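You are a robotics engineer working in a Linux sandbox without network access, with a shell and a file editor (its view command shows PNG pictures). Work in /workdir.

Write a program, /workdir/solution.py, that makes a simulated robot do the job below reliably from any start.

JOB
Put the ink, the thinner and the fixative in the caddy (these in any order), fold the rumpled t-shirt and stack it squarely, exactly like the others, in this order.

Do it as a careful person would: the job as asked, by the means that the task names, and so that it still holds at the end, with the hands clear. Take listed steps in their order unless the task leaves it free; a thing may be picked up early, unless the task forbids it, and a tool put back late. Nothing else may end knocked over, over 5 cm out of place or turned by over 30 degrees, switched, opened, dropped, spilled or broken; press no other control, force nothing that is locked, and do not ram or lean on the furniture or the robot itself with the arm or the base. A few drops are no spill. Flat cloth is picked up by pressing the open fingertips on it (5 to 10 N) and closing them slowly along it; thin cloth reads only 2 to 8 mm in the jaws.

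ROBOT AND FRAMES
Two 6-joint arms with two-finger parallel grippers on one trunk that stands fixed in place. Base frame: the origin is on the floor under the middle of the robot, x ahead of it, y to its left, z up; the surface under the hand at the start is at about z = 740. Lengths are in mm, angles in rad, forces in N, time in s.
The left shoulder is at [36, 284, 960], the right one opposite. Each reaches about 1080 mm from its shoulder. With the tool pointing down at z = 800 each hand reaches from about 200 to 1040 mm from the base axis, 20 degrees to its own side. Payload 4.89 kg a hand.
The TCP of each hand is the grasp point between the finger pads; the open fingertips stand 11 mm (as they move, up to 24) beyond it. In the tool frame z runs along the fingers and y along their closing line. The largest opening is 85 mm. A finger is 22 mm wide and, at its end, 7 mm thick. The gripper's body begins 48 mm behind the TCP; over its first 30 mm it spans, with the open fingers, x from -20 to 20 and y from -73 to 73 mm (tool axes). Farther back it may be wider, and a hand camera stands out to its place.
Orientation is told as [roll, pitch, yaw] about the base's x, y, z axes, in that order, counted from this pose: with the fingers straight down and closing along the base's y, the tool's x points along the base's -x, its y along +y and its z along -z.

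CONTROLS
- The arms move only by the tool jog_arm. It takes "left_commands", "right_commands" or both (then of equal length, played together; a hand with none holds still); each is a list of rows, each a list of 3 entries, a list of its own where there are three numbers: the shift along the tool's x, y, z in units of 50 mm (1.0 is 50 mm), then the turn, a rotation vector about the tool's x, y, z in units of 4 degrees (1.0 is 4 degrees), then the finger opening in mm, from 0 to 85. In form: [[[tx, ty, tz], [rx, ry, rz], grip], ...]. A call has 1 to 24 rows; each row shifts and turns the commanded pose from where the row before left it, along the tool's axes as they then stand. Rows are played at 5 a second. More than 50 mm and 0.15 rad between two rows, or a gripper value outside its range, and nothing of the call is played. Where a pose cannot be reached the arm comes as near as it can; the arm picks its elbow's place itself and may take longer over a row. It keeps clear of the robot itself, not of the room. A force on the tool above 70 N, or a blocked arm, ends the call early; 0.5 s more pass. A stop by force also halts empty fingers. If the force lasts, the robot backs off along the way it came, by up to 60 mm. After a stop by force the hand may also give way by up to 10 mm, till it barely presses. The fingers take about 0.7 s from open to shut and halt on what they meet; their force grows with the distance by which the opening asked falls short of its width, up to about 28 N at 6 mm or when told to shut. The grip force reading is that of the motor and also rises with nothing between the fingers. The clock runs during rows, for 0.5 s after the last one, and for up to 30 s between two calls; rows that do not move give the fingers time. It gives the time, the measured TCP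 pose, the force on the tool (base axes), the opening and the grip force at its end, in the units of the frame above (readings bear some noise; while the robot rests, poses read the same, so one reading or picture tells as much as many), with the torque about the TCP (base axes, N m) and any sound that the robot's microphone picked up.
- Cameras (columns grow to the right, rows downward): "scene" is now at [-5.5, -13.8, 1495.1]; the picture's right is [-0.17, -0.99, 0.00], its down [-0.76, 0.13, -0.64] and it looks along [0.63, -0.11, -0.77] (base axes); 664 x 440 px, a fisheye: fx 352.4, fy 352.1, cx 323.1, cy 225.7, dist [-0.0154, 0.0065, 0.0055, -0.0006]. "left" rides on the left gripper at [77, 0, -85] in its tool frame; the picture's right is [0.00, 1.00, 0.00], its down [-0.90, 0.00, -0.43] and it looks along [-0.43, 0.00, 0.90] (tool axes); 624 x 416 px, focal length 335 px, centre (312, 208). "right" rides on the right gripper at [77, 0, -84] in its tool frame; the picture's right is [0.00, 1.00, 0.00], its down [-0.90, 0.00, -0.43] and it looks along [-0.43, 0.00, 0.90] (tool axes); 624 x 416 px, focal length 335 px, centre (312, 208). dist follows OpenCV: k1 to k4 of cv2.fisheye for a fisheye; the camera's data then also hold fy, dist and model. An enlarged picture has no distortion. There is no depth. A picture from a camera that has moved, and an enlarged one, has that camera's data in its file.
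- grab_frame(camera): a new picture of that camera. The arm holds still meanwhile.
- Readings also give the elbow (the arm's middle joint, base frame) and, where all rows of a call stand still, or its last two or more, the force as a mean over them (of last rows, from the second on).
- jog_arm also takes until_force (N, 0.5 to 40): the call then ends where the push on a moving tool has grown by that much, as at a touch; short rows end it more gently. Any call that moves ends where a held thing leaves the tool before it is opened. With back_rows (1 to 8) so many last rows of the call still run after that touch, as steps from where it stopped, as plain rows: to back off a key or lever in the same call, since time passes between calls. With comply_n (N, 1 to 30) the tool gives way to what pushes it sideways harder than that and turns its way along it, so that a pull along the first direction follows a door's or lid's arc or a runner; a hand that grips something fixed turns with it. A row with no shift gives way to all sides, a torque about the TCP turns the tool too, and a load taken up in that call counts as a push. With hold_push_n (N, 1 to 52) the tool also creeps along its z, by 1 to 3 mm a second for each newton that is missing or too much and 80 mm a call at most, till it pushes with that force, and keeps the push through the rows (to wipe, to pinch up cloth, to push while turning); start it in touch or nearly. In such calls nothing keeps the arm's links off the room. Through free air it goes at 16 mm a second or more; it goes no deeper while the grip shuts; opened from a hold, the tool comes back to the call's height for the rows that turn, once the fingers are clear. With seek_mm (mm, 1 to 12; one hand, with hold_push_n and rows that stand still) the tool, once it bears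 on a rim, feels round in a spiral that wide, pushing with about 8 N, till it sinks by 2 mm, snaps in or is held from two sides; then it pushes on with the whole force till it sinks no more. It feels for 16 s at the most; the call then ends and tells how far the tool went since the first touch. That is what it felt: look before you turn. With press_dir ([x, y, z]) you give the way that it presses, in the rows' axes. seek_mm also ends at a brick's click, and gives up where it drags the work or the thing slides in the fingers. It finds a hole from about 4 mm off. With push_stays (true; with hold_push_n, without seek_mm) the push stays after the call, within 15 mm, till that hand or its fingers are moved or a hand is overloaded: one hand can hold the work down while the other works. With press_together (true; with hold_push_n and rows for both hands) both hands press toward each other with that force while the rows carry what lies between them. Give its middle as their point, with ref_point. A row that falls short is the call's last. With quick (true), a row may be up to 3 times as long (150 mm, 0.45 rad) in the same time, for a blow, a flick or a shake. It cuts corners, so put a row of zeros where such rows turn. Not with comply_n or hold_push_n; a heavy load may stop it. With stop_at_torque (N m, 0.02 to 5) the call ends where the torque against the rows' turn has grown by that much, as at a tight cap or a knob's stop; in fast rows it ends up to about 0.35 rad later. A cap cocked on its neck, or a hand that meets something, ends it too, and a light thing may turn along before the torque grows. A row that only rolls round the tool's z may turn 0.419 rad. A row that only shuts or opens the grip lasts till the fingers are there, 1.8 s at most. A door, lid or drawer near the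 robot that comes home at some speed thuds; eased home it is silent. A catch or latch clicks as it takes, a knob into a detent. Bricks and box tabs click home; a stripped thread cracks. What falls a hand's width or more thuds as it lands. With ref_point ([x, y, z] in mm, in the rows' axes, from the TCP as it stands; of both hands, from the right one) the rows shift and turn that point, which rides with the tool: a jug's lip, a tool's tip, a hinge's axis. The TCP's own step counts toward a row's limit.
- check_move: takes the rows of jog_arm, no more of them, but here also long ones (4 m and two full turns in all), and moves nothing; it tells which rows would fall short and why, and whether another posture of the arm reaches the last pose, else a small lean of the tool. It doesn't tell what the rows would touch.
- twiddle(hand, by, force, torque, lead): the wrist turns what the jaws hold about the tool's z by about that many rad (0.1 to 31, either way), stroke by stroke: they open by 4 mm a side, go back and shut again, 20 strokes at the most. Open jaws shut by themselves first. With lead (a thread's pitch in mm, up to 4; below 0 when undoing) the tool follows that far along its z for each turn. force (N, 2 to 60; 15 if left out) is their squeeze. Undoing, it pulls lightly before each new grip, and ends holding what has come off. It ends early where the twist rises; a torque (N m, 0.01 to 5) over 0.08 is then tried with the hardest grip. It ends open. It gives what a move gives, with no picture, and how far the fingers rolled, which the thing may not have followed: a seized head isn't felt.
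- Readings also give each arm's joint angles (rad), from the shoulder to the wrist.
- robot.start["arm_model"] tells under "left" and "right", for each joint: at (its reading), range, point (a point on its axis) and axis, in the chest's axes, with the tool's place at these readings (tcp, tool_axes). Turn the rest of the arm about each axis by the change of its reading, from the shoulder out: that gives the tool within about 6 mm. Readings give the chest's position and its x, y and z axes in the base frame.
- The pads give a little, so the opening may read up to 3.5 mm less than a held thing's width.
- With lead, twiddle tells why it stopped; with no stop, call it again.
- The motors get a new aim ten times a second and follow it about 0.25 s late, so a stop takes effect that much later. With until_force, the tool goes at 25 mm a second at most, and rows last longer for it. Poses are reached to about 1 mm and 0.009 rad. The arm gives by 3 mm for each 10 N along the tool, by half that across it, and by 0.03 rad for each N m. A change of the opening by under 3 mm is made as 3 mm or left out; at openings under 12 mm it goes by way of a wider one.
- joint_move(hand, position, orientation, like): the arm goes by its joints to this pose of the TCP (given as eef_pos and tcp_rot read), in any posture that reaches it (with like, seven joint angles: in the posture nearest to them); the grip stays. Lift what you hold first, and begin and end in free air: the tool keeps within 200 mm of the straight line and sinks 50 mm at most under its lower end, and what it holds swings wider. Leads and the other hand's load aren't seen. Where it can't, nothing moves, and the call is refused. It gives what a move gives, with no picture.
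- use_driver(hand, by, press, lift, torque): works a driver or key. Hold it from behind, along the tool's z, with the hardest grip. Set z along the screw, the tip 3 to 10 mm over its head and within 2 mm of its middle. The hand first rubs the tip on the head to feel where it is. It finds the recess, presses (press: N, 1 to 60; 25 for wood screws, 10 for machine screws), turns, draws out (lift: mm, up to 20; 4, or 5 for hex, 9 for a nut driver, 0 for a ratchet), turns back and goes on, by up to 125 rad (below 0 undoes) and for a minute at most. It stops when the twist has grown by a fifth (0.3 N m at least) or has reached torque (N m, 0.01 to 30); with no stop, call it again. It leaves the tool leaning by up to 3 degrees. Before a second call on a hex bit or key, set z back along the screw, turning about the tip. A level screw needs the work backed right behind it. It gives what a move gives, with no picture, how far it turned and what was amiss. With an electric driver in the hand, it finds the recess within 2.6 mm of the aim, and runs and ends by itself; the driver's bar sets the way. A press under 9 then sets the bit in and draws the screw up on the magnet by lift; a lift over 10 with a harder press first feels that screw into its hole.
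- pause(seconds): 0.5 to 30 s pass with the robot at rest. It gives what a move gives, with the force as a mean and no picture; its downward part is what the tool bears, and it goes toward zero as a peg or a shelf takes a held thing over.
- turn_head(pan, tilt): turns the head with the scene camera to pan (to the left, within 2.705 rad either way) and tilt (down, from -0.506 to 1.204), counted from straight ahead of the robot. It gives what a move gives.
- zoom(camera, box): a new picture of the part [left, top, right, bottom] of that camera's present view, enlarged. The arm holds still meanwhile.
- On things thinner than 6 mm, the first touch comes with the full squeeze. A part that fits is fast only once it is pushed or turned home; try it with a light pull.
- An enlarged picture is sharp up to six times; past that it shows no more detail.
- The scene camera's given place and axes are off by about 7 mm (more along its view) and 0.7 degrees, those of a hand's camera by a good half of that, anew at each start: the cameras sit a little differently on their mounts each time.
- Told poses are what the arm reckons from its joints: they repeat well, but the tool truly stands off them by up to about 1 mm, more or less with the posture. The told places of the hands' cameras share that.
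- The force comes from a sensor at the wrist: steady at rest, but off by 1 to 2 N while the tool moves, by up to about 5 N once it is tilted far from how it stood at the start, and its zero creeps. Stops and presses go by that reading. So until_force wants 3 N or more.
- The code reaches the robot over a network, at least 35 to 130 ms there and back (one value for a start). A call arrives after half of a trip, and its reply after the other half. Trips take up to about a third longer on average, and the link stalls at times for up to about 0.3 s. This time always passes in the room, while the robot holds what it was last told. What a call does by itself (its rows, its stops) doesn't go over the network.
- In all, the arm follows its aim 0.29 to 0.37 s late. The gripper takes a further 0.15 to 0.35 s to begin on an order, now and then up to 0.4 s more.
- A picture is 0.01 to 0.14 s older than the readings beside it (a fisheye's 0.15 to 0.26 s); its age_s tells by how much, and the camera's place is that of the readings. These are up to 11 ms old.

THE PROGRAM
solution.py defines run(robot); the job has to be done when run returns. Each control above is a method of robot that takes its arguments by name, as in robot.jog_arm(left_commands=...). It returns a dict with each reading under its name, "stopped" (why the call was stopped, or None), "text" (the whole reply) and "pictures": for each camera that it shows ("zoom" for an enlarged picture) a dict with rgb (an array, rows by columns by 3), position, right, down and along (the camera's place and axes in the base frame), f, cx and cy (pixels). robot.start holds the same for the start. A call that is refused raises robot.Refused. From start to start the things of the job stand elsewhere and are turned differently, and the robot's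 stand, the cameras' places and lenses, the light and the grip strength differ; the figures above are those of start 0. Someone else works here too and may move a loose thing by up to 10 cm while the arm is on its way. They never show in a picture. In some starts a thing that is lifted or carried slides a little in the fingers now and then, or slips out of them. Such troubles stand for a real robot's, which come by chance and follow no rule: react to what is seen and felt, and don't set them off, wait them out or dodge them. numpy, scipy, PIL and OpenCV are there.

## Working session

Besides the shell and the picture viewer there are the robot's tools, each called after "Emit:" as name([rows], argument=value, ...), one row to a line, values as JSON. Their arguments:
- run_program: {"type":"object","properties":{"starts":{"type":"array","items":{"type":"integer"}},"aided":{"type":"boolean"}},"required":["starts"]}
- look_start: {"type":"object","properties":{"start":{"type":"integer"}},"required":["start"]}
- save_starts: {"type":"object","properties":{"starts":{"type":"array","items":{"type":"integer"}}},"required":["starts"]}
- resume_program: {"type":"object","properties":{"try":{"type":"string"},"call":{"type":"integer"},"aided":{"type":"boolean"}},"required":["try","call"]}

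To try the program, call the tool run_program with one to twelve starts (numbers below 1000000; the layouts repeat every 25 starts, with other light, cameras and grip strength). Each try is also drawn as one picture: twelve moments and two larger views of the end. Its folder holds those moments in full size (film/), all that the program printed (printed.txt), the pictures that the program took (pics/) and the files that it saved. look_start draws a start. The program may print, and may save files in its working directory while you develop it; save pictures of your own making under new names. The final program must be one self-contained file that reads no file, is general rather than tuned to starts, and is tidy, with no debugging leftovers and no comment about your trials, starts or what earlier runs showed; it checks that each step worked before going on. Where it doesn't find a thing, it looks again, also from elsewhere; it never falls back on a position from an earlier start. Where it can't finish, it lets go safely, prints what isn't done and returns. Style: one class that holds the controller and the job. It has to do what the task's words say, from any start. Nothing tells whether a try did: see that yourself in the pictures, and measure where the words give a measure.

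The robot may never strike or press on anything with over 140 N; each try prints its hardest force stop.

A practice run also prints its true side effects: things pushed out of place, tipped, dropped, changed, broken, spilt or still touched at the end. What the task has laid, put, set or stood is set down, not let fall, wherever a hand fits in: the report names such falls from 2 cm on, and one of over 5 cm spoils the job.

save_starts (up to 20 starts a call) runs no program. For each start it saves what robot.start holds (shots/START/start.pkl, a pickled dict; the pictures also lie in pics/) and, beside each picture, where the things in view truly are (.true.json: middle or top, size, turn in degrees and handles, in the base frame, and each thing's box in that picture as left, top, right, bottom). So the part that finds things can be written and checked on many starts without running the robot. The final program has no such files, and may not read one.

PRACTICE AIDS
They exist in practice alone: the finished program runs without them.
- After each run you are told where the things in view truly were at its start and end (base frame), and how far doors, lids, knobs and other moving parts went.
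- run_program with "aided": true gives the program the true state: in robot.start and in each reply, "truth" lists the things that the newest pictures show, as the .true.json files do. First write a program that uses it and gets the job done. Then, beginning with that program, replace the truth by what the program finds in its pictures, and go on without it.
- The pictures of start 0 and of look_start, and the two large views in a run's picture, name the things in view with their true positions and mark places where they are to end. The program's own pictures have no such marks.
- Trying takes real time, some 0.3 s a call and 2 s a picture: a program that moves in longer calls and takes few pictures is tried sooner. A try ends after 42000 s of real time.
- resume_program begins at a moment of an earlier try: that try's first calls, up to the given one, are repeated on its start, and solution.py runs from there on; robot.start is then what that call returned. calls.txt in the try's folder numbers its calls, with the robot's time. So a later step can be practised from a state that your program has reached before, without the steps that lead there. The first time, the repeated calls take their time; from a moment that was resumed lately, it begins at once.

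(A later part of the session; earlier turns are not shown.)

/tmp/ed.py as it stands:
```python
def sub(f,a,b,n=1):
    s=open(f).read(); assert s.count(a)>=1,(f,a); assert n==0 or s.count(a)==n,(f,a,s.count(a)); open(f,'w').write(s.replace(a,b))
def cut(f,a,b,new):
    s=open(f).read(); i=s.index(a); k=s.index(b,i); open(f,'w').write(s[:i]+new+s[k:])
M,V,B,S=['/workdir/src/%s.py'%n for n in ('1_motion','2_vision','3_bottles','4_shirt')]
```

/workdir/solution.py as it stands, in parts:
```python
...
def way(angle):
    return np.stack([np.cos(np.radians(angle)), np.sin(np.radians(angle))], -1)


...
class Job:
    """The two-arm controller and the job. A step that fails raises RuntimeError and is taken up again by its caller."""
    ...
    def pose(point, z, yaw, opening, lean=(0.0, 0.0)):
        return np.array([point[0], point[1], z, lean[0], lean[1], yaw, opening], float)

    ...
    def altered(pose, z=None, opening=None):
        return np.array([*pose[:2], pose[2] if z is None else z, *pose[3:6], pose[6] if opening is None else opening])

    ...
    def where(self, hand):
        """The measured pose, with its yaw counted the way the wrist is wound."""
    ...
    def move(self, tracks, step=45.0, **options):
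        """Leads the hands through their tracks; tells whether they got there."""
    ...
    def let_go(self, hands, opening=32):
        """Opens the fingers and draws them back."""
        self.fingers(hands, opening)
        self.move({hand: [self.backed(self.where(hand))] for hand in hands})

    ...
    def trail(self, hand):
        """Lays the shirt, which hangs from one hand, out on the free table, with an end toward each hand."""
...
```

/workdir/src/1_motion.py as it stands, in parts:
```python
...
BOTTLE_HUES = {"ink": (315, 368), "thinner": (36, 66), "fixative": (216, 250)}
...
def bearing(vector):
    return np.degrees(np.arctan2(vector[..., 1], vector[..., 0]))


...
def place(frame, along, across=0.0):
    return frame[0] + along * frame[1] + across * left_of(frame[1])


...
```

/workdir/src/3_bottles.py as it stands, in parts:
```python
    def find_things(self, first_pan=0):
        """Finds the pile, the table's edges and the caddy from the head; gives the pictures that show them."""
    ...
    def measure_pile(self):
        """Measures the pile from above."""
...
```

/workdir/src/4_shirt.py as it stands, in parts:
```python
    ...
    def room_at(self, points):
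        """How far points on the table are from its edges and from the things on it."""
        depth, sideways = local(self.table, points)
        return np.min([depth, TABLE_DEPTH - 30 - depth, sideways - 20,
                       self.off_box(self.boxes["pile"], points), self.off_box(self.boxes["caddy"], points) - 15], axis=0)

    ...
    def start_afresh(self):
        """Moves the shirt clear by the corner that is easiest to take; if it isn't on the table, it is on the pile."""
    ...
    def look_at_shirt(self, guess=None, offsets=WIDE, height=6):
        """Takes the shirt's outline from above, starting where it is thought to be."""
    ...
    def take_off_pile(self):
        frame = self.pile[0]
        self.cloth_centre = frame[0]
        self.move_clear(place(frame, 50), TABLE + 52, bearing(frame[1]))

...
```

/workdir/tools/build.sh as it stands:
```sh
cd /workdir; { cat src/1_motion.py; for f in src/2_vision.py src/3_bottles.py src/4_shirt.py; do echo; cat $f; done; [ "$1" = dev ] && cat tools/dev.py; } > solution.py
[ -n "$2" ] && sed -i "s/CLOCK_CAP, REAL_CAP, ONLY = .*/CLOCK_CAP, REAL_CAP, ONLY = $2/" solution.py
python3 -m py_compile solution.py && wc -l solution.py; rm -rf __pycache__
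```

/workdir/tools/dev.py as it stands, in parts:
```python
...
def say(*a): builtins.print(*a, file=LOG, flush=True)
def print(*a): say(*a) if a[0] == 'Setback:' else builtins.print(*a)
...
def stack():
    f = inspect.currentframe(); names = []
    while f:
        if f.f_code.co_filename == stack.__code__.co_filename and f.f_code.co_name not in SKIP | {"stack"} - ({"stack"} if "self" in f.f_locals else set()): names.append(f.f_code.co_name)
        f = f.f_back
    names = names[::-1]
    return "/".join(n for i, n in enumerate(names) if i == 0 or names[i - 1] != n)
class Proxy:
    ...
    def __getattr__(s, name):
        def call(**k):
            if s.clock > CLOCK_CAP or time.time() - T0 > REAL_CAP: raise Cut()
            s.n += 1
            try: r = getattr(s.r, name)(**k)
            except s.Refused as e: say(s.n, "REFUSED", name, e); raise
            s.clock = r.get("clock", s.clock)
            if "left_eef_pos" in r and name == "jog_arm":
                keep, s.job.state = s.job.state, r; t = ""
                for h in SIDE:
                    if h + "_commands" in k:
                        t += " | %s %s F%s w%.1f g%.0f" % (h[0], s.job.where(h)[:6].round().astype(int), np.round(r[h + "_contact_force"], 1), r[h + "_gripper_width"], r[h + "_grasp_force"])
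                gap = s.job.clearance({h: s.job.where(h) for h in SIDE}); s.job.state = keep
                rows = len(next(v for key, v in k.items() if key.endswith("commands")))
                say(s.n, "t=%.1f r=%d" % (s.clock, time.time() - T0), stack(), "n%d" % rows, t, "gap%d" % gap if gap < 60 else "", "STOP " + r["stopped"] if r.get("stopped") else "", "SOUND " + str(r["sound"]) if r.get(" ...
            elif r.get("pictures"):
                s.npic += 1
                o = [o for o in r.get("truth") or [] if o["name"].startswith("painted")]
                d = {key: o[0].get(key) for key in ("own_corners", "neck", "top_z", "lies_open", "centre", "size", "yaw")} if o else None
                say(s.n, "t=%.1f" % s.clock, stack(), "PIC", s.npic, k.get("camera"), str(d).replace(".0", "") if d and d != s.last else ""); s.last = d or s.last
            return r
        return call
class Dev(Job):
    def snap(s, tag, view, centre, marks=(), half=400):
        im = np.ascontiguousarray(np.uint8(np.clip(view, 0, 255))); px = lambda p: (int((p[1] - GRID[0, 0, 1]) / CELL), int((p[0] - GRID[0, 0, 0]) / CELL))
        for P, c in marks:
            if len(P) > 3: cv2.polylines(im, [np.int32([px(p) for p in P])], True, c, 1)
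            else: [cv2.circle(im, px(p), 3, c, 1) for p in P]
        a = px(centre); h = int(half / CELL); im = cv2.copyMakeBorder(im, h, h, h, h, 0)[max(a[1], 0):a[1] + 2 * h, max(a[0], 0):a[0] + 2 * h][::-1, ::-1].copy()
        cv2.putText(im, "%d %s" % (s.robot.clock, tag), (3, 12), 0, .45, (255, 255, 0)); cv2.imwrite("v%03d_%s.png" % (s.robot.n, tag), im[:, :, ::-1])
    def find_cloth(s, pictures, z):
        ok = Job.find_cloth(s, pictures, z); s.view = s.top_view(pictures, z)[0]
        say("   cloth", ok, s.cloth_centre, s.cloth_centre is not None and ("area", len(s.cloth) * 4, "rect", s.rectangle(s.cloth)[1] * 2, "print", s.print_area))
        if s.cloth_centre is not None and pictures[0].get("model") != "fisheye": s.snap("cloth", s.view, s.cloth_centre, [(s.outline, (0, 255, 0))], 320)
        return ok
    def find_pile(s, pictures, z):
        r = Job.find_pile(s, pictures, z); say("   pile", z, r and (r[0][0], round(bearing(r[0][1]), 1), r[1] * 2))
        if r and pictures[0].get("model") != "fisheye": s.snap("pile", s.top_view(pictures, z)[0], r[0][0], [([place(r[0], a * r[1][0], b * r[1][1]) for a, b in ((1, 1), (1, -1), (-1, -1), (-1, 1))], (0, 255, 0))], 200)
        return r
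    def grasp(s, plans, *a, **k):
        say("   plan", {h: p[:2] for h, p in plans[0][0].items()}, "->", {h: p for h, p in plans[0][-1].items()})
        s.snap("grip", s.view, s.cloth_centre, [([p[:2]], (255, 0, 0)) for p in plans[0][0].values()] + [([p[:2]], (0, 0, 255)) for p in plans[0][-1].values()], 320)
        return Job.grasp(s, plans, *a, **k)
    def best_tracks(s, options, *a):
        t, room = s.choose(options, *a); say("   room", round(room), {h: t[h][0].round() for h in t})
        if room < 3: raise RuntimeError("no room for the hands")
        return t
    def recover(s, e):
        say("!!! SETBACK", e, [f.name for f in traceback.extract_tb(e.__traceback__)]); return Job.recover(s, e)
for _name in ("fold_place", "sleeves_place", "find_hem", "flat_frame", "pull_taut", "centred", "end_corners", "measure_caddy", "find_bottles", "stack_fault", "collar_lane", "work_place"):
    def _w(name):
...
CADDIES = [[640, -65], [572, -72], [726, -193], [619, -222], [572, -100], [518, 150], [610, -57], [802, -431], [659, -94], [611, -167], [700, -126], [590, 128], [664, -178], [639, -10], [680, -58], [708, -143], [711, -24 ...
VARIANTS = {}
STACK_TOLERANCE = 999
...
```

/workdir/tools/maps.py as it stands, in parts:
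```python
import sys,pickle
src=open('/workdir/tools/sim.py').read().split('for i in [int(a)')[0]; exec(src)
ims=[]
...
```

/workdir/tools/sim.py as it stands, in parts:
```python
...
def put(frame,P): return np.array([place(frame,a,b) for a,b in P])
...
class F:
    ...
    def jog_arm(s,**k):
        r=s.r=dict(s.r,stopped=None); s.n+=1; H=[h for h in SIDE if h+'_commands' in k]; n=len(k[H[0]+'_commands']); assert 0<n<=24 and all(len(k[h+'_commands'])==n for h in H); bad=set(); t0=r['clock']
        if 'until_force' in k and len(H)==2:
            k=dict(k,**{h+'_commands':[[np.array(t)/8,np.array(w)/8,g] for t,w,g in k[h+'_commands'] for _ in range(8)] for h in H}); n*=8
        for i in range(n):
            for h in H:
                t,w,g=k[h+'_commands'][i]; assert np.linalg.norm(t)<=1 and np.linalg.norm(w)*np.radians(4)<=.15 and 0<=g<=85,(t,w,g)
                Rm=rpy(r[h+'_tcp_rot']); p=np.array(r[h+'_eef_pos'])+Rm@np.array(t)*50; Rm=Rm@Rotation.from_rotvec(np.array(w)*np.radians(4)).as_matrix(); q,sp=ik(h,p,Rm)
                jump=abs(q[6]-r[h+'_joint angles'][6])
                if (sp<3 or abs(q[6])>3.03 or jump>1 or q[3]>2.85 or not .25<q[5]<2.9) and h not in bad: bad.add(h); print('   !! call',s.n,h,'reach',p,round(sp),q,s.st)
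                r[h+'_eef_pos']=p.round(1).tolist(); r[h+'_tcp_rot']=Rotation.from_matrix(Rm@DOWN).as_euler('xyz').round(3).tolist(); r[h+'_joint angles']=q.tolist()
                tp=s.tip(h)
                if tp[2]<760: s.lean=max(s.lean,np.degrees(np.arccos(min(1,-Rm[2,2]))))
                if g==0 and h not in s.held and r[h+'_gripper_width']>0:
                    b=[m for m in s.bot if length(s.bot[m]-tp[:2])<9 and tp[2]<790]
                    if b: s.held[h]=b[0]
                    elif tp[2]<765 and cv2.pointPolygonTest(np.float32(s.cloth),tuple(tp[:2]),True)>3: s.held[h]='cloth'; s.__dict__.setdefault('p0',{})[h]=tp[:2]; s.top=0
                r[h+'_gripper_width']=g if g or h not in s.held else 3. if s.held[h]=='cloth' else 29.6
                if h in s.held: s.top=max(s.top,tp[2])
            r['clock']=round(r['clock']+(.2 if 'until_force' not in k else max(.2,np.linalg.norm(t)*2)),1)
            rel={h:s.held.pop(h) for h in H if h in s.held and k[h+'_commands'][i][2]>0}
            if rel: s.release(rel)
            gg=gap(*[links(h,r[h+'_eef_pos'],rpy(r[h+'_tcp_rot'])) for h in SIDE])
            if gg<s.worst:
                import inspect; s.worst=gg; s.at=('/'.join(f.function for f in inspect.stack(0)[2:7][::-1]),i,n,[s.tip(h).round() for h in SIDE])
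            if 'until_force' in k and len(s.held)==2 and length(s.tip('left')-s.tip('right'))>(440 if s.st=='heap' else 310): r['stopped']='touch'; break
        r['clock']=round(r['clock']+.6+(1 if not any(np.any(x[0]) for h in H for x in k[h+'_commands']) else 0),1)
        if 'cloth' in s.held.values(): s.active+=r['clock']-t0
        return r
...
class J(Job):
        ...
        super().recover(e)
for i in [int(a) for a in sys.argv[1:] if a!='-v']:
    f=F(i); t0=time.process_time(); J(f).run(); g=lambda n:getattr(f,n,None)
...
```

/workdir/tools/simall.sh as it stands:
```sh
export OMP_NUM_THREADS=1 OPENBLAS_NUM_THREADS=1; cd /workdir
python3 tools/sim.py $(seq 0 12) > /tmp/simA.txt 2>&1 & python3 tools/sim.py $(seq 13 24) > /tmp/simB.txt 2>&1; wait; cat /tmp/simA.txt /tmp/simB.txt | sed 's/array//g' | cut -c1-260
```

```bash
cd /workdir && cat > tools/trail.py <<'E'
import sys
src=open('/workdir/tools/sim.py').read().split('for i in [int(a)')[0].replace("tp[2]<765 and cv2","tp[2]<810 and cv2"); exec(src)
for i in [int(a) for a in sys.argv[1:] if a!='-v']:
    out=[]
    for mode in ('heap','pile'):
        f=F(i); j=J(f); t0=time.process_time(); f.bot={n:place(f.cad,a) for n,a in zip(BOTTLE_HUES,(-50,0,50))}
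        ow=j.work_place; fr=[]
        def wp(*a): fr.append(ow(*a)); return fr[-1]
        j.work_place=wp
        try:
            j.find_things(); j.measure_pile()
            if mode=='heap': j.look_at_shirt(); j.start_afresh()
            else: f.cloth=put(f.pile,[(-107,-91),(107,-91),(107,91),(-107,91)]); j.take_off_pile()
            out.append((mode,fr[0][0].round(),round(bearing(fr[0][1])),'room',round(j.room_at(put(fr[0],[(-470,110),(-470,-110),(-260,150),(-260,-150),(30,70),(30,-70)])).min()),'gap',round(f.worst),round(time.process_time()-t0)))
        except Exception as e:
            import traceback; out.append((mode,'FAIL',e,[x.name for x in traceback.extract_tb(e.__traceback__)]))
    print(i,*out,flush=True)
E
export OMP_NUM_THREADS=1 OPENBLAS_NUM_THREADS=1; python3 tools/trail.py $(seq 0 12) > /tmp/tA.txt 2>&1 & python3 tools/trail.py $(seq 13 24) > /tmp/tB.txt 2>&1; wait; cat /tmp/tA.txt /tmp/tB.txt | sed 's/array//g' | cut -c1-240
```

```text
0 ('heap', ([718., 168.]), -45, 'room', 63, 'gap', 286, 2) ('pile', ([718., 168.]), -45, 'room', 63, 'gap', 170, 1)
1 ('heap', ([690., 140.]), -45, 'room', 66, 'gap', 255, 2) ('pile', ([690., 140.]), -45, 'room', 66, 'gap', 176, 1)
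2 ('heap', ([ 956., -154.]), -60, 'room', 40, 'gap', 279, 2) ('pile', ([956., 434.]), 45, 'room', 18, 'gap', 289, 1)
3 ('heap', ([732.,   0.]), -45, 'room', 73, 'gap', 321, 2) ('pile', ([732.,   0.]), -45, 'room', 73, 'gap', 127, 1)
4 ('heap', ([690., 112.]), -45, 'room', 70, 'gap', 273, 2) ('pile', ([690., 112.]), -45, 'room', 70, 'gap', 157, 1)
5 ('heap', ([662., 742.]), 60, 'room', 63, 'gap', 263, 2) ('pile', ([662., 742.]), 60, 'room', 63, 'gap', 219, 1)
6 ('heap', ([690., 168.]), -45, 'room', 67, 'gap', 214, 2) ('pile', ([690., 168.]), -45, 'room', 67, 'gap', 208, 1)
7 ('heap', ([634., 266.]), 75, 'room', 59, 'gap', 233, 2) ('pile', ([830., -42.]), -45, 'room', 73, 'gap', 15, 1)
8 ('heap', ([732., 112.]), -45, 'room', 69, 'gap', 279, 2) ('pile', ([732., 112.]), -45, 'room', 69, 'gap', 191, 1)
9 ('heap', ([690.,  70.]), -45, 'room', 64, 'gap', 290, 2) ('pile', ([690.,  70.]), -45, 'room', 64, 'gap', 141, 1)
10 ('heap', ([732., 112.]), -45, 'room', 64, 'gap', 238, 2) ('pile', ([732., 112.]), -45, 'room', 64, 'gap', 238, 1)
11 ('heap', ([634., 728.]), 60, 'room', 62, 'gap', 299, 2) ('pile', ([634., 728.]), 60, 'room', 62, 'gap', 153, 1)
12 ('heap', ([704.,  56.]), -45, 'room', 62, 'gap', 295, 2) ('pile', ([704.,  56.]), -45, 'room', 62, 'gap', 146, 1)
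13 ('heap', ([746., 574.]), 45, 'room', 72, 'gap', 236, 2) ('pile', ([746., 574.]), 45, 'room', 72, 'gap', 236, 1)
14 ('heap', ([732., 420.]), 45, 'room', 68, 'gap', 310, 2) ('pile', ([732., 420.]), 45, 'room', 68, 'gap', 152, 1)
15 ('heap', ([732.,  98.]), -45, 'room', 69, 'gap', 259, 2) ('pile', ([732.,  98.]), -45, 'room', 69, 'gap', 221, 1)
16 ('heap', ([410., 406.]), 105, 'room', 64, 'gap', 70, 2) ('pile', ([746.,   0.]), -45, 'room', 64, 'gap', 98, 1)
17 ('heap', ([732., 126.]), -45, 'room', 66, 'gap', 323, 2) ('pile', ([732., 126.]), -45, 'room', 66, 'gap', 124, 1)
18 ('heap', ([676., 182.]), -45, 'room', 70, 'gap', 195, 2) ('pile', ([676., 182.]), -45, 'room', 70, 'gap', 195, 1)
19 ('heap', ([718.,   0.]), -45, 'room', 62, 'gap', 326, 2) ('pile', ([718.,   0.]), -45, 'room', 62, 'gap', 115, 1)
20 ('heap', ([788., -28.]), -45, 'room', 68, 'gap', 326, 2) ('pile', ([788., -28.]), -45, 'room', 68, 'gap', 129, 1)
21 ('heap', ([ 956., -182.]), -45, 'room', 31, 'gap', 288, 2) ('pile', ([956., 322.]), 45, 'room', 42, 'gap', 227, 1)
22 ('heap', ([704., 112.]), -45, 'room', 68, 'gap', 218, 2) ('pile', ([704., 112.]), -45, 'room', 68, 'gap', 218, 1)
23 ('heap', ([ 914., -210.]), -45, 'room', 59, 'gap', 289, 2) ('pile', ([914., 252.]), 45, 'room', 56, 'gap', 140, 1)
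24 ('heap', ([690.,  70.]), -45, 'room', 71, 'gap', 267, 2) ('pile', ([690.,  70.]), -45, 'room', 71, 'gap', 158, 1)
```

```bash
cd /workdir
cp tools/dev.py /tmp/dev_plain.py && python3 - <<'E'
exec(open('/tmp/ed.py').read())
sub('tools/dev.py',"class Dev(Job):\n",'''TIP = None
class Dev(Job):
    def set_down(s, hand, grip, slot, lift):
        global TIP
        if TIP is None: return Job.set_down(s, hand, grip, slot, lift)
        tip, TIP = TIP, None; now = s.where(hand); say("   TIPPING", tip)
        goal = s.pose(now, now[2] + 10, now[5], 0, tip * way(now[5]))
        s.move({hand: [s.altered(now, z=now[2] + 12), goal]}); s.let_go([hand], 60); s.robot.pause(seconds=2)
        raise RuntimeError("tipped")
    def find_bottles(s, pictures, **k):
        r = Job.find_bottles(s, pictures, **k); say("   bottles", k, {n: (f[0].round(), round(bearing(f[1])), round(float(h))) for n, (f, h) in r.items()}); return r
''')
sub('tools/dev.py','"find_bottles", ','')
sub('tools/dev.py','''                say(s.n, "t=%.1f" % s.clock, stack(), "PIC"''','''                if ONLY: say("   truth", [(o["name"], np.round(o["centre"]), o.get("yaw"), o.get("size")) for o in r.get("truth") or [] if o["name"] in BOTTLE_HUES and "centre" in o])
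                say(s.n, "t=%.1f" % s.clock, stack(), "PIC"''')
sub('tools/dev.py',"VARIANTS = {}","VARIANTS = {k: {'TIP': 35 * (-1) ** k} for k in range(25)}")
E
bash tools/build.sh dev '220, 1500, "stow_bottles"'; grep -n "CLOCK_CAP, REAL_CAP, ONLY =" solution.py
```

```text
1382 solution.py
1289:LOG = open("log.txt", "w"); T0 = time.time(); CLOCK_CAP, REAL_CAP, ONLY = 220, 1500, "stow_bottles"
```

Emit:
run_program(starts=[125,126,127,128,130,131,132,134,138,141,145,148], aided=true)

```text
start 125: the program ran to its end; ended at 142 s after 92 calls; force stops 0; side effects: none; picture: runs/015_start125/film.png
truly, at the start (base frame, mm): ink middle [442.0, 17.0, 777.0], turned -4.0 degrees; paint caddy top [640.0, -65.0, 744.0], turned -90.0 degrees; thinner middle [560.0, -52.0, 777.0], turned 120.0 degrees; fixative middle [455.0, 106.0, 777.0], turned 37.0 degrees; painted t-shirt middle [839.0, -41.0, 772.0], its own corners (two of the hem, then the upper outer ends) [[765.0, -13.0, 741.0], [835.0, -34.0, 741.0], [845.0, -151.0, 741.0], [820.0, 52.0, 741.0]], the middle of its top edge [907.0, -95.0, 745.0], 21% lying open; caddy middle [640.0, -65.0, 757.0], turned -90.0 degrees; folded white t-shirt middle [384.0, -141.0, 771.0], turned -88.0 degrees; folded white t-shirt middle [394.0, -137.0, 750.0], turned -91.0 degrees
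truly, at the end (base frame, mm): ink middle [442.0, 17.0, 777.0], turned -4.0 degrees; paint caddy top [640.0, -65.0, 744.0], turned -90.0 degrees; thinner middle [569.0, -77.0, 755.0], turned -171.0 degrees; fixative middle [455.0, 106.0, 777.0], turned 37.0 degrees; painted t-shirt middle [839.0, -41.0, 772.0], its own corners (two of the hem, then the upper outer ends) [[765.0, -13.0, 741.0], [835.0, -34.0, 741.0], [845.0, -151.0, 741.0], [820.0, 52.0, 741.0]], the middle of its top edge [907.0, -95.0, 745.0], 21% lying open; caddy middle [640.0, -65.0, 757.0], turned -90.0 degrees; folded white t-shirt middle [384.0, -141.0, 771.0], turned -88.0 degrees; folded white t-shirt middle [394.0, -137.0, 750.0], turned -91.0 degrees
Traceback (most recent call last):
  File "solution.py", line 1379, in run
    try: getattr(j, ONLY)() if ONLY else j.run()
         ~~~~~~~~~~~~~~~~^^
  File "solution.py", line 626, in stow_bottles
    raise RuntimeError("a bottle stays outside")
RuntimeError: a bottle stays outside

end 142 549

start 126: the program ran to its end; ended at 149 s after 83 calls; force stops 0; side effects: none; picture: runs/015_start126/film.png
truly, at the start (base frame, mm): ink middle [388.0, 90.0, 777.0], turned -57.0 degrees; paint caddy top [572.0, -72.0, 744.0], turned -100.0 degrees; thinner middle [455.0, 101.0, 777.0], turned -138.0 degrees; fixative middle [677.0, 97.0, 777.0], turned -46.0 degrees; painted t-shirt middle [788.0, -96.0, 772.0], its own corners (two of the hem, then the upper outer ends) [[709.0, -99.0, 741.0], [782.0, -92.0, 741.0], [836.0, -195.0, 741.0], [735.0, -18.0, 741.0]], the middle of its top edge [871.0, -120.0, 745.0], 21% lying open; caddy middle [572.0, -72.0, 757.0], turned -100.0 degrees
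truly, at the end (base frame, mm): ink middle [583.0, -20.0, 781.0], turned -56.0 degrees; paint caddy top [572.0, -72.0, 744.0], turned -100.0 degrees; thinner middle [573.0, -72.0, 781.0], turned -94.0 degrees; fixative middle [565.0, -123.0, 781.0], turned -53.0 degrees; painted t-shirt middle [788.0, -96.0, 772.0], its own corners (two of the hem, then the upper outer ends) [[709.0, -99.0, 741.0], [782.0, -92.0, 741.0], [836.0, -195.0, 741.0], [735.0, -18.0, 741.0]], the middle of its top edge [871.0, -120.0, 745.0], 21% lying open; caddy middle [572.0, -72.0, 757.0], turned -100.0 degrees; folded white t-shirt middle [350.0, -118.0, 771.0], turned -88.0 degrees; folded white t-shirt middle [360.0, -112.0, 750.0], turned -90.0 degrees
end 149 577

start 127: the program ran to its end; ended at 156 s after 85 calls; force stops 0; side effects: none; picture: runs/015_start127/film.png
truly, at the start (base frame, mm): ink middle [734.0, 31.0, 777.0], turned -128.0 degrees; paint caddy top [726.0, -193.0, 744.0], turned 44.0 degrees; thinner middle [661.0, -76.0, 777.0], turned -64.0 degrees; fixative middle [847.0, -31.0, 777.0], turned -96.0 degrees; painted t-shirt middle [867.0, -319.0, 772.0], its own corners (two of the hem, then the upper outer ends) [[802.0, -273.0, 741.0], [864.0, -311.0, 741.0], [844.0, -427.0, 741.0], [871.0, -224.0, 741.0]], the middle of its top edge [918.0, -388.0, 745.0], 20% lying open; folded white t-shirt middle [515.0, 27.0, 771.0], turned -132.0 degrees; folded white t-shirt middle [527.0, 23.0, 750.0], turned -135.0 degrees; caddy middle [726.0, -193.0, 757.0], turned 44.0 degrees
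truly, at the end (base frame, mm): ink middle [764.0, -160.0, 781.0], turned -128.0 degrees; paint caddy top [726.0, -193.0, 744.0], turned 44.0 degrees; thinner middle [691.0, -228.0, 781.0], turned -52.0 degrees; fixative middle [729.0, -193.0, 781.0], turned -96.0 degrees; painted t-shirt middle [867.0, -319.0, 772.0], its own corners (two of the hem, then the upper outer ends) [[802.0, -273.0, 741.0], [864.0, -311.0, 741.0], [844.0, -427.0, 741.0], [871.0, -224.0, 741.0]], the middle of its top edge [918.0, -388.0, 745.0], 20% lying open; caddy middle [726.0, -193.0, 757.0], turned 44.0 degrees; folded white t-shirt middle [515.0, 27.0, 771.0], turned -132.0 degrees; folded white t-shirt middle [527.0, 23.0, 750.0], turned -135.0 degrees
end 156 591

start 128: the program ran to its end; ended at 148 s after 83 calls; force stops 0; side effects: none; picture: runs/015_start128/film.png
truly, at the start (base frame, mm): ink middle [571.0, 30.0, 777.0], turned -72.0 degrees; paint caddy top [619.0, -221.0, 744.0], turned -104.0 degrees; thinner middle [668.0, 99.0, 777.0], turned 52.0 degrees; fixative middle [712.0, -48.0, 777.0], turned -167.0 degrees; painted t-shirt middle [895.0, -152.0, 772.0], its own corners (two of the hem, then the upper outer ends) [[822.0, -184.0, 741.0], [887.0, -151.0, 741.0], [976.0, -227.0, 741.0], [816.0, -100.0, 741.0]], the middle of its top edge [981.0, -143.0, 745.0], 20% lying open; caddy middle [619.0, -221.0, 757.0], turned -104.0 degrees; folded white t-shirt middle [389.0, -192.0, 771.0], turned -91.0 degrees; folded white t-shirt middle [399.0, -190.0, 750.0], turned -94.0 degrees
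truly, at the end (base frame, mm): ink middle [617.0, -217.0, 781.0], turned -72.0 degrees; paint caddy top [619.0, -221.0, 744.0], turned -104.0 degrees; thinner middle [630.0, -168.0, 781.0], turned 51.0 degrees; fixative middle [605.0, -265.0, 781.0], turned 171.0 degrees; painted t-shirt middle [895.0, -152.0, 772.0], its own corners (two of the hem, then the upper outer ends) [[822.0, -184.0, 741.0], [887.0, -151.0, 741.0], [976.0, -227.0, 741.0], [816.0, -100.0, 741.0]], the middle of its top edge [981.0, -143.0, 745.0], 20% lying open; caddy middle [619.0, -221.0, 757.0], turned -104.0 degrees; folded white t-shirt middle [389.0, -192.0, 771.0], turned -91.0 degrees; folded white t-shirt middle [399.0, -190.0, 750.0], turned -94.0 degrees
end 148 555

start 130: the program ran to its end; ended at 149 s after 92 calls; force stops 0; side effects: none; picture: runs/015_start130/film.png
truly, at the start (base frame, mm): ink middle [717.0, 174.0, 777.0], turned -96.0 degrees; paint caddy top [518.0, 150.0, 744.0], turned -156.0 degrees; thinner middle [662.0, 119.0, 777.0], turned -97.0 degrees; fixative middle [629.0, -90.0, 777.0], turned 145.0 degrees; painted t-shirt middle [833.0, -3.0, 772.0], its own corners (two of the hem, then the upper outer ends) [[756.0, -20.0, 741.0], [826.0, -1.0, 741.0], [898.0, -93.0, 741.0], [767.0, 64.0, 741.0]], the middle of its top edge [920.0, -12.0, 745.0], 20% lying open; caddy middle [518.0, 150.0, 757.0], turned -156.0 degrees; folded white t-shirt middle [409.0, -93.0, 771.0], turned -92.0 degrees; folded white t-shirt middle [419.0, -92.0, 750.0], turned -95.0 degrees
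truly, at the end (base frame, mm): ink middle [723.0, 183.0, 777.0], turned -95.0 degrees; paint caddy top [518.0, 150.0, 744.0], turned -156.0 degrees; thinner middle [700.0, 45.0, 755.0], turned -72.0 degrees; fixative middle [629.0, -90.0, 777.0], turned 145.0 degrees; painted t-shirt middle [833.0, -3.0, 772.0], its own corners (two of the hem, then the upper outer ends) [[756.0, -20.0, 741.0], [826.0, -1.0, 741.0], [898.0, -93.0, 741.0], [767.0, 64.0, 741.0]], the middle of its top edge [920.0, -12.0, 745.0], 20% lying open; caddy middle [518.0, 150.0, 757.0], turned -156.0 degrees; folded white t-shirt middle [409.0, -93.0, 771.0], turned -92.0 degrees; folded white t-shirt middle [419.0, -92.0, 750.0], turned -95.0 degrees
Traceback (most recent call last):
  File "solution.py", line 1379, in run
    try: getattr(j, ONLY)() if ONLY else j.run()
         ~~~~~~~~~~~~~~~~^^
  File "solution.py", line 626, in stow_bottles
    raise RuntimeError("a bottle stays outside")
RuntimeError: a bottle stays outside

end 148 567

start 131: the program ran to its end; ended at 155 s after 84 calls; force stops 0; side effects: none; picture: runs/015_start131/film.png
truly, at the start (base frame, mm): ink middle [744.0, 202.0, 777.0], turned 30.0 degrees; paint caddy top [610.0, -57.0, 744.0], turned -110.0 degrees; thinner middle [440.0, 124.0, 777.0], turned -155.0 degrees; fixative middle [592.0, 133.0, 777.0], turned -118.0 degrees; painted t-shirt middle [788.0, -60.0, 772.0], its own corners (two of the hem, then the upper outer ends) [[710.0, -76.0, 741.0], [780.0, -58.0, 741.0], [851.0, -151.0, 741.0], [722.0, 8.0, 741.0]], the middle of its top edge [874.0, -71.0, 745.0], 21% lying open; caddy middle [610.0, -57.0, 757.0], turned -110.0 degrees; folded white t-shirt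 middle [353.0, -70.0, 771.0], turned -88.0 degrees; folded white t-shirt middle [363.0, -65.0, 750.0], turned -91.0 degrees
truly, at the end (base frame, mm): ink middle [628.0, -13.0, 781.0], turned 26.0 degrees; paint caddy top [610.0, -57.0, 744.0], turned -110.0 degrees; thinner middle [612.0, -59.0, 781.0], turned -156.0 degrees; fixative middle [595.0, -108.0, 781.0], turned -123.0 degrees; painted t-shirt middle [788.0, -60.0, 772.0], its own corners (two of the hem, then the upper outer ends) [[710.0, -76.0, 741.0], [780.0, -58.0, 741.0], [851.0, -151.0, 741.0], [722.0, 8.0, 741.0]], the middle of its top edge [874.0, -71.0, 745.0], 21% lying open; caddy middle [610.0, -57.0, 757.0], turned -110.0 degrees; folded white t-shirt middle [353.0, -70.0, 771.0], turned -88.0 degrees; folded white t-shirt middle [363.0, -65.0, 750.0], turned -91.0 degrees
end 155 583

start 132: the program ran to its end; ended at 142 s after 83 calls; force stops 0; side effects: none; picture: runs/015_start132/film.png
truly, at the start (base frame, mm): ink middle [862.0, -173.0, 777.0], turned -167.0 degrees; paint caddy top [801.0, -431.0, 744.0], turned -66.0 degrees; thinner middle [674.0, -201.0, 777.0], turned -98.0 degrees; fixative middle [741.0, -113.0, 777.0], turned 41.0 degrees; painted t-shirt middle [973.0, -375.0, 772.0], its own corners (two of the hem, then the upper outer ends) [[894.0, -373.0, 741.0], [966.0, -371.0, 741.0], [1013.0, -478.0, 741.0], [925.0, -294.0, 741.0]], the middle of its top edge [1054.0, -405.0, 745.0], 20% lying open; folded white t-shirt middle [492.0, -386.0, 771.0], turned -87.0 degrees; folded white t-shirt middle [502.0, -381.0, 750.0], turned -90.0 degrees; caddy middle [801.0, -431.0, 757.0], turned -66.0 degrees
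truly, at the end (base frame, mm): ink middle [807.0, -427.0, 781.0], turned -180.0 degrees; paint caddy top [801.0, -431.0, 744.0], turned -66.0 degrees; thinner middle [827.0, -475.0, 781.0], turned -98.0 degrees; fixative middle [787.0, -382.0, 781.0], turned 40.0 degrees; painted t-shirt middle [973.0, -375.0, 772.0], its own corners (two of the hem, then the upper outer ends) [[894.0, -373.0, 741.0], [966.0, -371.0, 741.0], [1013.0, -478.0, 741.0], [925.0, -294.0, 741.0]], the middle of its top edge [1054.0, -405.0, 745.0], 20% lying open; caddy middle [801.0, -431.0, 757.0], turned -66.0 degrees; folded white t-shirt middle [492.0, -386.0, 771.0], turned -87.0 degrees; folded white t-shirt middle [502.0, -381.0, 750.0], turned -90.0 degrees
end 142 525

start 134: the program ran to its end; ended at 151 s after 97 calls; force stops 0; side effects: none; picture: runs/015_start134/film.png
truly, at the start (base frame, mm): ink middle [403.0, -5.0, 777.0], turned -111.0 degrees; paint caddy top [611.0, -167.0, 744.0], turned -85.0 degrees; thinner middle [466.0, 9.0, 777.0], turned 33.0 degrees; fixative middle [689.0, 116.0, 777.0], turned -175.0 degrees; painted t-shirt middle [782.0, -73.0, 772.0], its own corners (two of the hem, then the upper outer ends) [[710.0, -107.0, 741.0], [775.0, -72.0, 741.0], [865.0, -147.0, 741.0], [703.0, -22.0, 741.0]], the middle of its top edge [868.0, -63.0, 745.0], 21% lying open; caddy middle [611.0, -167.0, 757.0], turned -85.0 degrees; folded white t-shirt middle [353.0, -160.0, 771.0], turned -89.0 degrees; folded white t-shirt middle [363.0, -156.0, 750.0], turned -91.0 degrees
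truly, at the end (base frame, mm): ink middle [403.0, -5.0, 777.0], turned -111.0 degrees; paint caddy top [611.0, -167.0, 744.0], turned -85.0 degrees; thinner middle [554.0, -37.0, 755.0], turned -30.0 degrees; fixative middle [689.0, 116.0, 777.0], turned -175.0 degrees; painted t-shirt middle [782.0, -73.0, 772.0], its own corners (two of the hem, then the upper outer ends) [[710.0, -107.0, 741.0], [775.0, -72.0, 741.0], [865.0, -147.0, 741.0], [703.0, -22.0, 741.0]], the middle of its top edge [868.0, -63.0, 745.0], 21% lying open; caddy middle [611.0, -167.0, 757.0], turned -85.0 degrees; folded white t-shirt middle [353.0, -160.0, 771.0], turned -89.0 degrees; folded white t-shirt middle [363.0, -156.0, 750.0], turned -91.0 degrees
Traceback (most recent call last):
  File "solution.py", line 1379, in run
    try: getattr(j, ONLY)() if ONLY else j.run()
         ~~~~~~~~~~~~~~~~^^
  File "solution.py", line 626, in stow_bottles
    raise RuntimeError("a bottle stays outside")
RuntimeError: a bottle stays outside

end 151 555

start 138: the program ran to its end; ended at 163 s after 92 calls; force stops 0; side effects: none; picture: runs/015_start138/film.png
truly, at the start (base frame, mm): ink middle [548.0, 220.0, 777.0], turned 86.0 degrees; paint caddy top [639.0, -10.0, 744.0], turned 77.0 degrees; thinner middle [637.0, 152.0, 777.0], turned -50.0 degrees; fixative middle [663.0, 297.0, 777.0], turned 149.0 degrees; painted t-shirt middle [897.0, 42.0, 772.0], its own corners (two of the hem, then the upper outer ends) [[819.0, 28.0, 741.0], [890.0, 45.0, 741.0], [958.0, -50.0, 741.0], [833.0, 111.0, 741.0]], the middle of its top edge [983.0, 29.0, 745.0], 20% lying open; caddy middle [639.0, -10.0, 757.0], turned 77.0 degrees; folded white t-shirt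 middle [407.0, 3.0, 771.0], turned -99.0 degrees; folded white t-shirt middle [417.0, 0.0, 750.0], turned -102.0 degrees
truly, at the end (base frame, mm): ink middle [548.0, 220.0, 777.0], turned 86.0 degrees; paint caddy top [639.0, -10.0, 744.0], turned 77.0 degrees; thinner middle [637.0, 140.0, 755.0], turned -12.0 degrees; fixative middle [663.0, 297.0, 777.0], turned 149.0 degrees; painted t-shirt middle [897.0, 42.0, 772.0], its own corners (two of the hem, then the upper outer ends) [[819.0, 28.0, 741.0], [890.0, 45.0, 741.0], [958.0, -50.0, 741.0], [833.0, 111.0, 741.0]], the middle of its top edge [983.0, 29.0, 745.0], 20% lying open; caddy middle [639.0, -10.0, 757.0], turned 77.0 degrees; folded white t-shirt middle [407.0, 3.0, 771.0], turned -99.0 degrees; folded white t-shirt middle [417.0, 0.0, 750.0], turned -102.0 degrees
Traceback (most recent call last):
  File "solution.py", line 1379, in run
    try: getattr(j, ONLY)() if ONLY else j.run()
         ~~~~~~~~~~~~~~~~^^
  File "solution.py", line 626, in stow_bottles
    raise RuntimeError("a bottle stays outside")
RuntimeError: a bottle stays outside

end 163 588

start 141: the program ran to its end; ended at 150 s after 116 calls; force stops 0; side effects: none; picture: runs/015_start141/film.png
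truly, at the start (base frame, mm): ink middle [590.0, -92.0, 777.0], turned -157.0 degrees; paint caddy top [711.0, -240.0, 744.0], turned -76.0 degrees; thinner middle [654.0, 135.0, 777.0], turned -123.0 degrees; fixative middle [666.0, -44.0, 777.0], turned 46.0 degrees; painted t-shirt middle [855.0, -191.0, 772.0], its own corners (two of the hem, then the upper outer ends) [[780.0, -216.0, 741.0], [848.0, -189.0, 741.0], [929.0, -274.0, 741.0], [783.0, -131.0, 741.0]], the middle of its top edge [942.0, -191.0, 745.0], 20% lying open; caddy middle [711.0, -240.0, 757.0], turned -76.0 degrees; folded white t-shirt middle [403.0, -210.0, 771.0], turned -89.0 degrees; folded white t-shirt middle [413.0, -206.0, 750.0], turned -91.0 degrees
truly, at the end (base frame, mm): ink middle [590.0, -92.0, 777.0], turned -157.0 degrees; paint caddy top [711.0, -240.0, 744.0], turned -76.0 degrees; thinner middle [654.0, 135.0, 777.0], turned -123.0 degrees; fixative middle [674.0, -66.0, 755.0], turned 1.0 degrees; painted t-shirt middle [855.0, -191.0, 772.0], its own corners (two of the hem, then the upper outer ends) [[780.0, -216.0, 741.0], [848.0, -189.0, 741.0], [929.0, -274.0, 741.0], [783.0, -131.0, 741.0]], the middle of its top edge [942.0, -191.0, 745.0], 20% lying open; caddy middle [711.0, -240.0, 757.0], turned -76.0 degrees; folded white t-shirt middle [403.0, -210.0, 771.0], turned -89.0 degrees; folded white t-shirt middle [413.0, -206.0, 750.0], turned -91.0 degrees
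Traceback (most recent call last):
  File "solution.py", line 1379, in run
    try: getattr(j, ONLY)() if ONLY else j.run()
         ~~~~~~~~~~~~~~~~^^
  File "solution.py", line 626, in stow_bottles
    raise RuntimeError("a bottle stays outside")
RuntimeError: a bottle stays outside

end 150 553

start 145: the program ran to its end; ended at 133 s after 92 calls; force stops 0; side effects: none; picture: runs/015_start145/film.png
truly, at the start (base frame, mm): ink middle [638.0, -39.0, 777.0], turned 110.0 degrees; paint caddy top [670.0, -234.0, 744.0], turned -83.0 degrees; thinner middle [518.0, -57.0, 777.0], turned 26.0 degrees; fixative middle [720.0, 51.0, 777.0], turned -105.0 degrees; painted t-shirt middle [955.0, -198.0, 772.0], its own corners (two of the hem, then the upper outer ends) [[875.0, -198.0, 741.0], [948.0, -194.0, 741.0], [998.0, -299.0, 741.0], [905.0, -118.0, 741.0]], the middle of its top edge [1037.0, -225.0, 745.0], 21% lying open; caddy middle [670.0, -234.0, 757.0], turned -83.0 degrees; folded white t-shirt middle [457.0, -211.0, 771.0], turned -92.0 degrees; folded white t-shirt middle [467.0, -210.0, 750.0], turned -94.0 degrees
truly, at the end (base frame, mm): ink middle [647.0, -64.0, 755.0], turned -173.0 degrees; paint caddy top [670.0, -234.0, 744.0], turned -83.0 degrees; thinner middle [518.0, -57.0, 777.0], turned 26.0 degrees; fixative middle [720.0, 51.0, 777.0], turned -105.0 degrees; painted t-shirt middle [955.0, -198.0, 772.0], its own corners (two of the hem, then the upper outer ends) [[875.0, -198.0, 741.0], [948.0, -194.0, 741.0], [998.0, -299.0, 741.0], [905.0, -118.0, 741.0]], the middle of its top edge [1037.0, -225.0, 745.0], 21% lying open; folded white t-shirt middle [457.0, -211.0, 771.0], turned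 -92.0 degrees; caddy middle [670.0, -234.0, 757.0], turned -83.0 degrees; folded white t-shirt middle [467.0, -210.0, 750.0], turned -94.0 degrees
Traceback (most recent call last):
  File "solution.py", line 1379, in run
    try: getattr(j, ONLY)() if ONLY else j.run()
         ~~~~~~~~~~~~~~~~^^
  File "solution.py", line 626, in stow_bottles
    raise RuntimeError("a bottle stays outside")
RuntimeError: a bottle stays outside

end 132 529

start 148: the program ran to its end; ended at 106 s after 68 calls; force stops 0; side effects: none; picture: runs/015_start148/film.png
truly, at the start (base frame, mm): ink middle [642.0, -89.0, 777.0], turned -151.0 degrees; paint caddy top [615.0, -313.0, 744.0], turned -113.0 degrees; thinner middle [861.0, -222.0, 777.0], turned 132.0 degrees; fixative middle [742.0, -217.0, 777.0], turned 123.0 degrees; painted t-shirt middle [820.0, -411.0, 772.0], its own corners (two of the hem, then the upper outer ends) [[752.0, -370.0, 741.0], [816.0, -404.0, 741.0], [803.0, -521.0, 741.0], [819.0, -317.0, 741.0]], the middle of its top edge [875.0, -478.0, 745.0], 21% lying open; folded white t-shirt middle [419.0, -150.0, 771.0], turned -134.0 degrees; caddy middle [615.0, -313.0, 757.0], turned -113.0 degrees; folded white t-shirt middle [429.0, -155.0, 750.0], turned -136.0 degrees
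truly, at the end (base frame, mm): ink middle [618.0, -311.0, 781.0], turned -150.0 degrees; paint caddy top [615.0, -313.0, 744.0], turned -113.0 degrees; thinner middle [639.0, -265.0, 781.0], turned 132.0 degrees; fixative middle [598.0, -356.0, 781.0], turned 118.0 degrees; painted t-shirt middle [820.0, -411.0, 772.0], its own corners (two of the hem, then the upper outer ends) [[752.0, -370.0, 741.0], [816.0, -404.0, 741.0], [803.0, -521.0, 741.0], [819.0, -317.0, 741.0]], the middle of its top edge [875.0, -478.0, 745.0], 21% lying open; caddy middle [615.0, -313.0, 757.0], turned -113.0 degrees; folded white t-shirt middle [419.0, -150.0, 771.0], turned -134.0 degrees; folded white t-shirt middle [429.0, -155.0, 750.0], turned -136.0 degrees
end 106 426
```

```bash
cd /workdir; for s in 125 126 127 128 130 131 132 134 138 141 145 148; do echo "== $s"; grep -E "SETBACK|TIPPING|room" runs/015_start$s/log.txt | cut -c1-150 | uniq -c | head -9; done
```

```text
== 125
      1    room 24 {'right': array([560., -54., 776.,   0.,   0.,  90.,  60.])}
      1    TIPPING 35
      1 !!! SETBACK tipped ['stow_bottles', 'stow', 'set_down']
      1    room -24 {'right': array([568., -75., 750.,  -6.,  48.,  97.,  56.])}
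      1 !!! SETBACK no room for the hands ['stow_bottles', 'stow', 'stand_up', 'best_tracks']
      1 Setback: no room for the hands
      1    room -24 {'right': array([568., -74., 750.,  -6.,  48.,  97.,  56.])}
      1 !!! SETBACK no room for the hands ['stow_bottles', 'stow', 'stand_up', 'best_tracks']
      1 Setback: no room for the hands
== 126
      1    room 25 {'left': array([ 677.,  102.,  776.,    0.,    0., -100.,   60.])}
      1    TIPPING -35
      1 !!! SETBACK tipped ['stow_bottles', 'stow', 'set_down']
      1    room 9 {'left': array([677.,  88., 750.,   6.,  48., -97.,  56.])}
      1    room 25 {'left': array([ 677.,   85.,  776.,    0.,    0., -100.,   60.])}
      1    room 25 {'right': array([458., 101., 776.,   0.,   0.,  35.,  60.])}
      1    room 25 {'right': array([390.,  91., 776.,   0.,   0.,  80.,  60.])}
== 127
      1    room 25 {'right': array([665., -76., 776.,   0.,   0.,  43.,  60.])}
      1    TIPPING 35
      1 !!! SETBACK tipped ['stow_bottles', 'stow', 'set_down']
      1    room 11 {'right': array([ 651.,  -88.,  750.,   36.,   32., -138.,   56.])}
      1    room 25 {'right': array([651., -93., 776.,   0.,   0.,  43.,  60.])}
      1    room 25 {'right': array([851., -32., 776.,   0.,   0.,  43.,  60.])}
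      1    room 25 {'right': array([739.,  29., 776.,   0.,   0.,  43.,  60.])}
== 128
      1    room 25 {'right': array([711., -49., 776.,   0.,   0.,  76.,  60.])}
      1    TIPPING -35
      1 !!! SETBACK tipped ['stow_bottles', 'stow', 'set_down']
      1    room 4 {'right': array([702., -33., 750.,  -4., -48.,  85.,  56.])}
      1    room 25 {'right': array([702., -29., 776.,   0.,   0.,  76.,  60.])}
      1    room 25 {'right': array([570.,  28., 776.,   0.,   0.,  76.,  60.])}
      1    room 25 {'right': array([667.,  97., 776.,   0.,   0.,  76.,  60.])}
== 130
      1    room 25 {'left': array([664., 122., 776.,   0.,   0.,  24.,  60.])}
      1    TIPPING -35
      1 !!! SETBACK tipped ['stow_bottles', 'stow', 'set_down']
      1    room -20 {'left': array([697.,  46., 750., -46., -15.,  18.,  56.])}
      1 !!! SETBACK no room for the hands ['stow_bottles', 'stow', 'stand_up', 'best_tracks']
      1 Setback: no room for the hands
      1    room -20 {'left': array([697.,  46., 750., -46., -15.,  18.,  56.])}
      1 !!! SETBACK no room for the hands ['stow_bottles', 'stow', 'stand_up', 'best_tracks']
      1 Setback: no room for the hands
== 131
      1    room 25 {'left': array([ 592.,  131.,  776.,    0.,    0., -109.,   60.])}
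      1    TIPPING 35
      1 !!! SETBACK tipped ['stow_bottles', 'stow', 'set_down']
      1    room 24 {'left': array([595., 148., 750., -15., -46.,  72.,  56.])}
      1    room 25 {'left': array([ 597.,  154.,  776.,    0.,    0., -109.,   60.])}
      1    room 25 {'right': array([443., 122., 776.,   0.,   0.,  71.,  60.])}
      1    room 25 {'left': array([ 745.,  201.,  776.,    0.,    0., -109.,   60.])}
== 132
      1    room 25 {'right': array([ 861., -164.,  776.,    0.,    0.,  114.,   60.])}
      1    TIPPING -35
      1 !!! SETBACK tipped ['stow_bottles', 'stow', 'set_down']
      1    room 25 {'right': array([ 673., -193.,  776.,    0.,    0.,  113.,   60.])}
      1    room 38 {'right': array([ 847., -144.,  750.,   24.,  -42.,  119.,   56.])}
      1    room 25 {'right': array([ 841., -130.,  776.,    0.,    0.,  113.,   60.])}
      1    room 25 {'right': array([ 740., -107.,  776.,    0.,    0.,  114.,   60.])}
== 134
      1    room 25 {'right': array([469.,   7., 776.,   0.,   0.,  35.,  60.])}
      1    TIPPING -35
      1 !!! SETBACK tipped ['stow_bottles', 'stow', 'set_down']
      1    room 12 {'right': array([484.,  10., 750., -40., -26., -57.,  56.])}
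      1 !!! SETBACK the fingers met something on their way down ['stow_bottles', 'stow', 'stand_up', 'grip_bottle']
      1    room 3 {'right': array([ 560.,  -35.,  750.,   25.,   41., -121.,   56.])}
      1 !!! SETBACK no room for the hands ['stow_bottles', 'stow', 'stand_up', 'best_tracks']
      1 Setback: no room for the hands
      1    room -1 {'right': array([ 560.,  -35.,  750.,   24.,   42., -119.,   56.])}
== 138
      1    room 25 {'left': array([ 640.,  159.,  776.,    0.,    0., -103.,   60.])}
      1    TIPPING -35
      1 !!! SETBACK tipped ['stow_bottles', 'stow', 'set_down']
      1    room -25 {'left': array([ 642.,  147.,  750.,   10.,   47., -103.,   56.])}
      1 !!! SETBACK no room for the hands ['stow_bottles', 'stow', 'stand_up', 'best_tracks']
      1 Setback: no room for the hands
      1    room -32 {'left': array([640., 148., 750.,   0.,  48., -90.,  56.])}
      1 !!! SETBACK no room for the hands ['stow_bottles', 'stow', 'stand_up', 'best_tracks']
      1 Setback: no room for the hands
== 141
      1    room 25 {'right': array([672., -49., 776.,   0.,   0.,  89.,  60.])}
      1    TIPPING 35
      1 !!! SETBACK tipped ['stow_bottles', 'stow', 'set_down']
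      1    room -25 {'right': array([679., -65., 750.,   0.,  48., -90.,  56.])}
      1 !!! SETBACK no room for the hands ['stow_bottles', 'stow', 'stand_up', 'best_tracks']
      1 Setback: no room for the hands
      1    room -25 {'right': array([679., -65., 750.,   0.,  48.,  90.,  56.])}
      1 !!! SETBACK no room for the hands ['stow_bottles', 'stow', 'stand_up', 'best_tracks']
      1 Setback: no room for the hands
== 145
      1    room 25 {'right': array([643., -39., 776.,   0.,   0.,  96.,  60.])}
      1    TIPPING 35
      1 !!! SETBACK tipped ['stow_bottles', 'stow', 'set_down']
      1    room -29 {'right': array([652., -61., 750.,  -6.,  48.,  97.,  56.])}
      1 !!! SETBACK no room for the hands ['stow_bottles', 'stow', 'stand_up', 'best_tracks']
      1 Setback: no room for the hands
      1    room -29 {'right': array([652., -61., 750.,  -7.,  48.,  98.,  56.])}
      1 !!! SETBACK no room for the hands ['stow_bottles', 'stow', 'stand_up', 'best_tracks']
      1 Setback: no room for the hands
== 148
      1    room 25 {'right': array([ 742., -225.,  776.,    0.,    0.,   67.,   60.])}
      1    TIPPING -35
      1 !!! SETBACK tipped ['stow_bottles', 'stow', 'set_down']
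      1    room 25 {'right': array([ 743., -227.,  776.,    0.,    0.,   66.,   60.])}
      1    room 25 {'right': array([643., -96., 776.,   0.,   0.,  66.,  60.])}
      1    room 25 {'right': array([ 859., -229.,  776.,    0.,    0.,   66.,   60.])}
```

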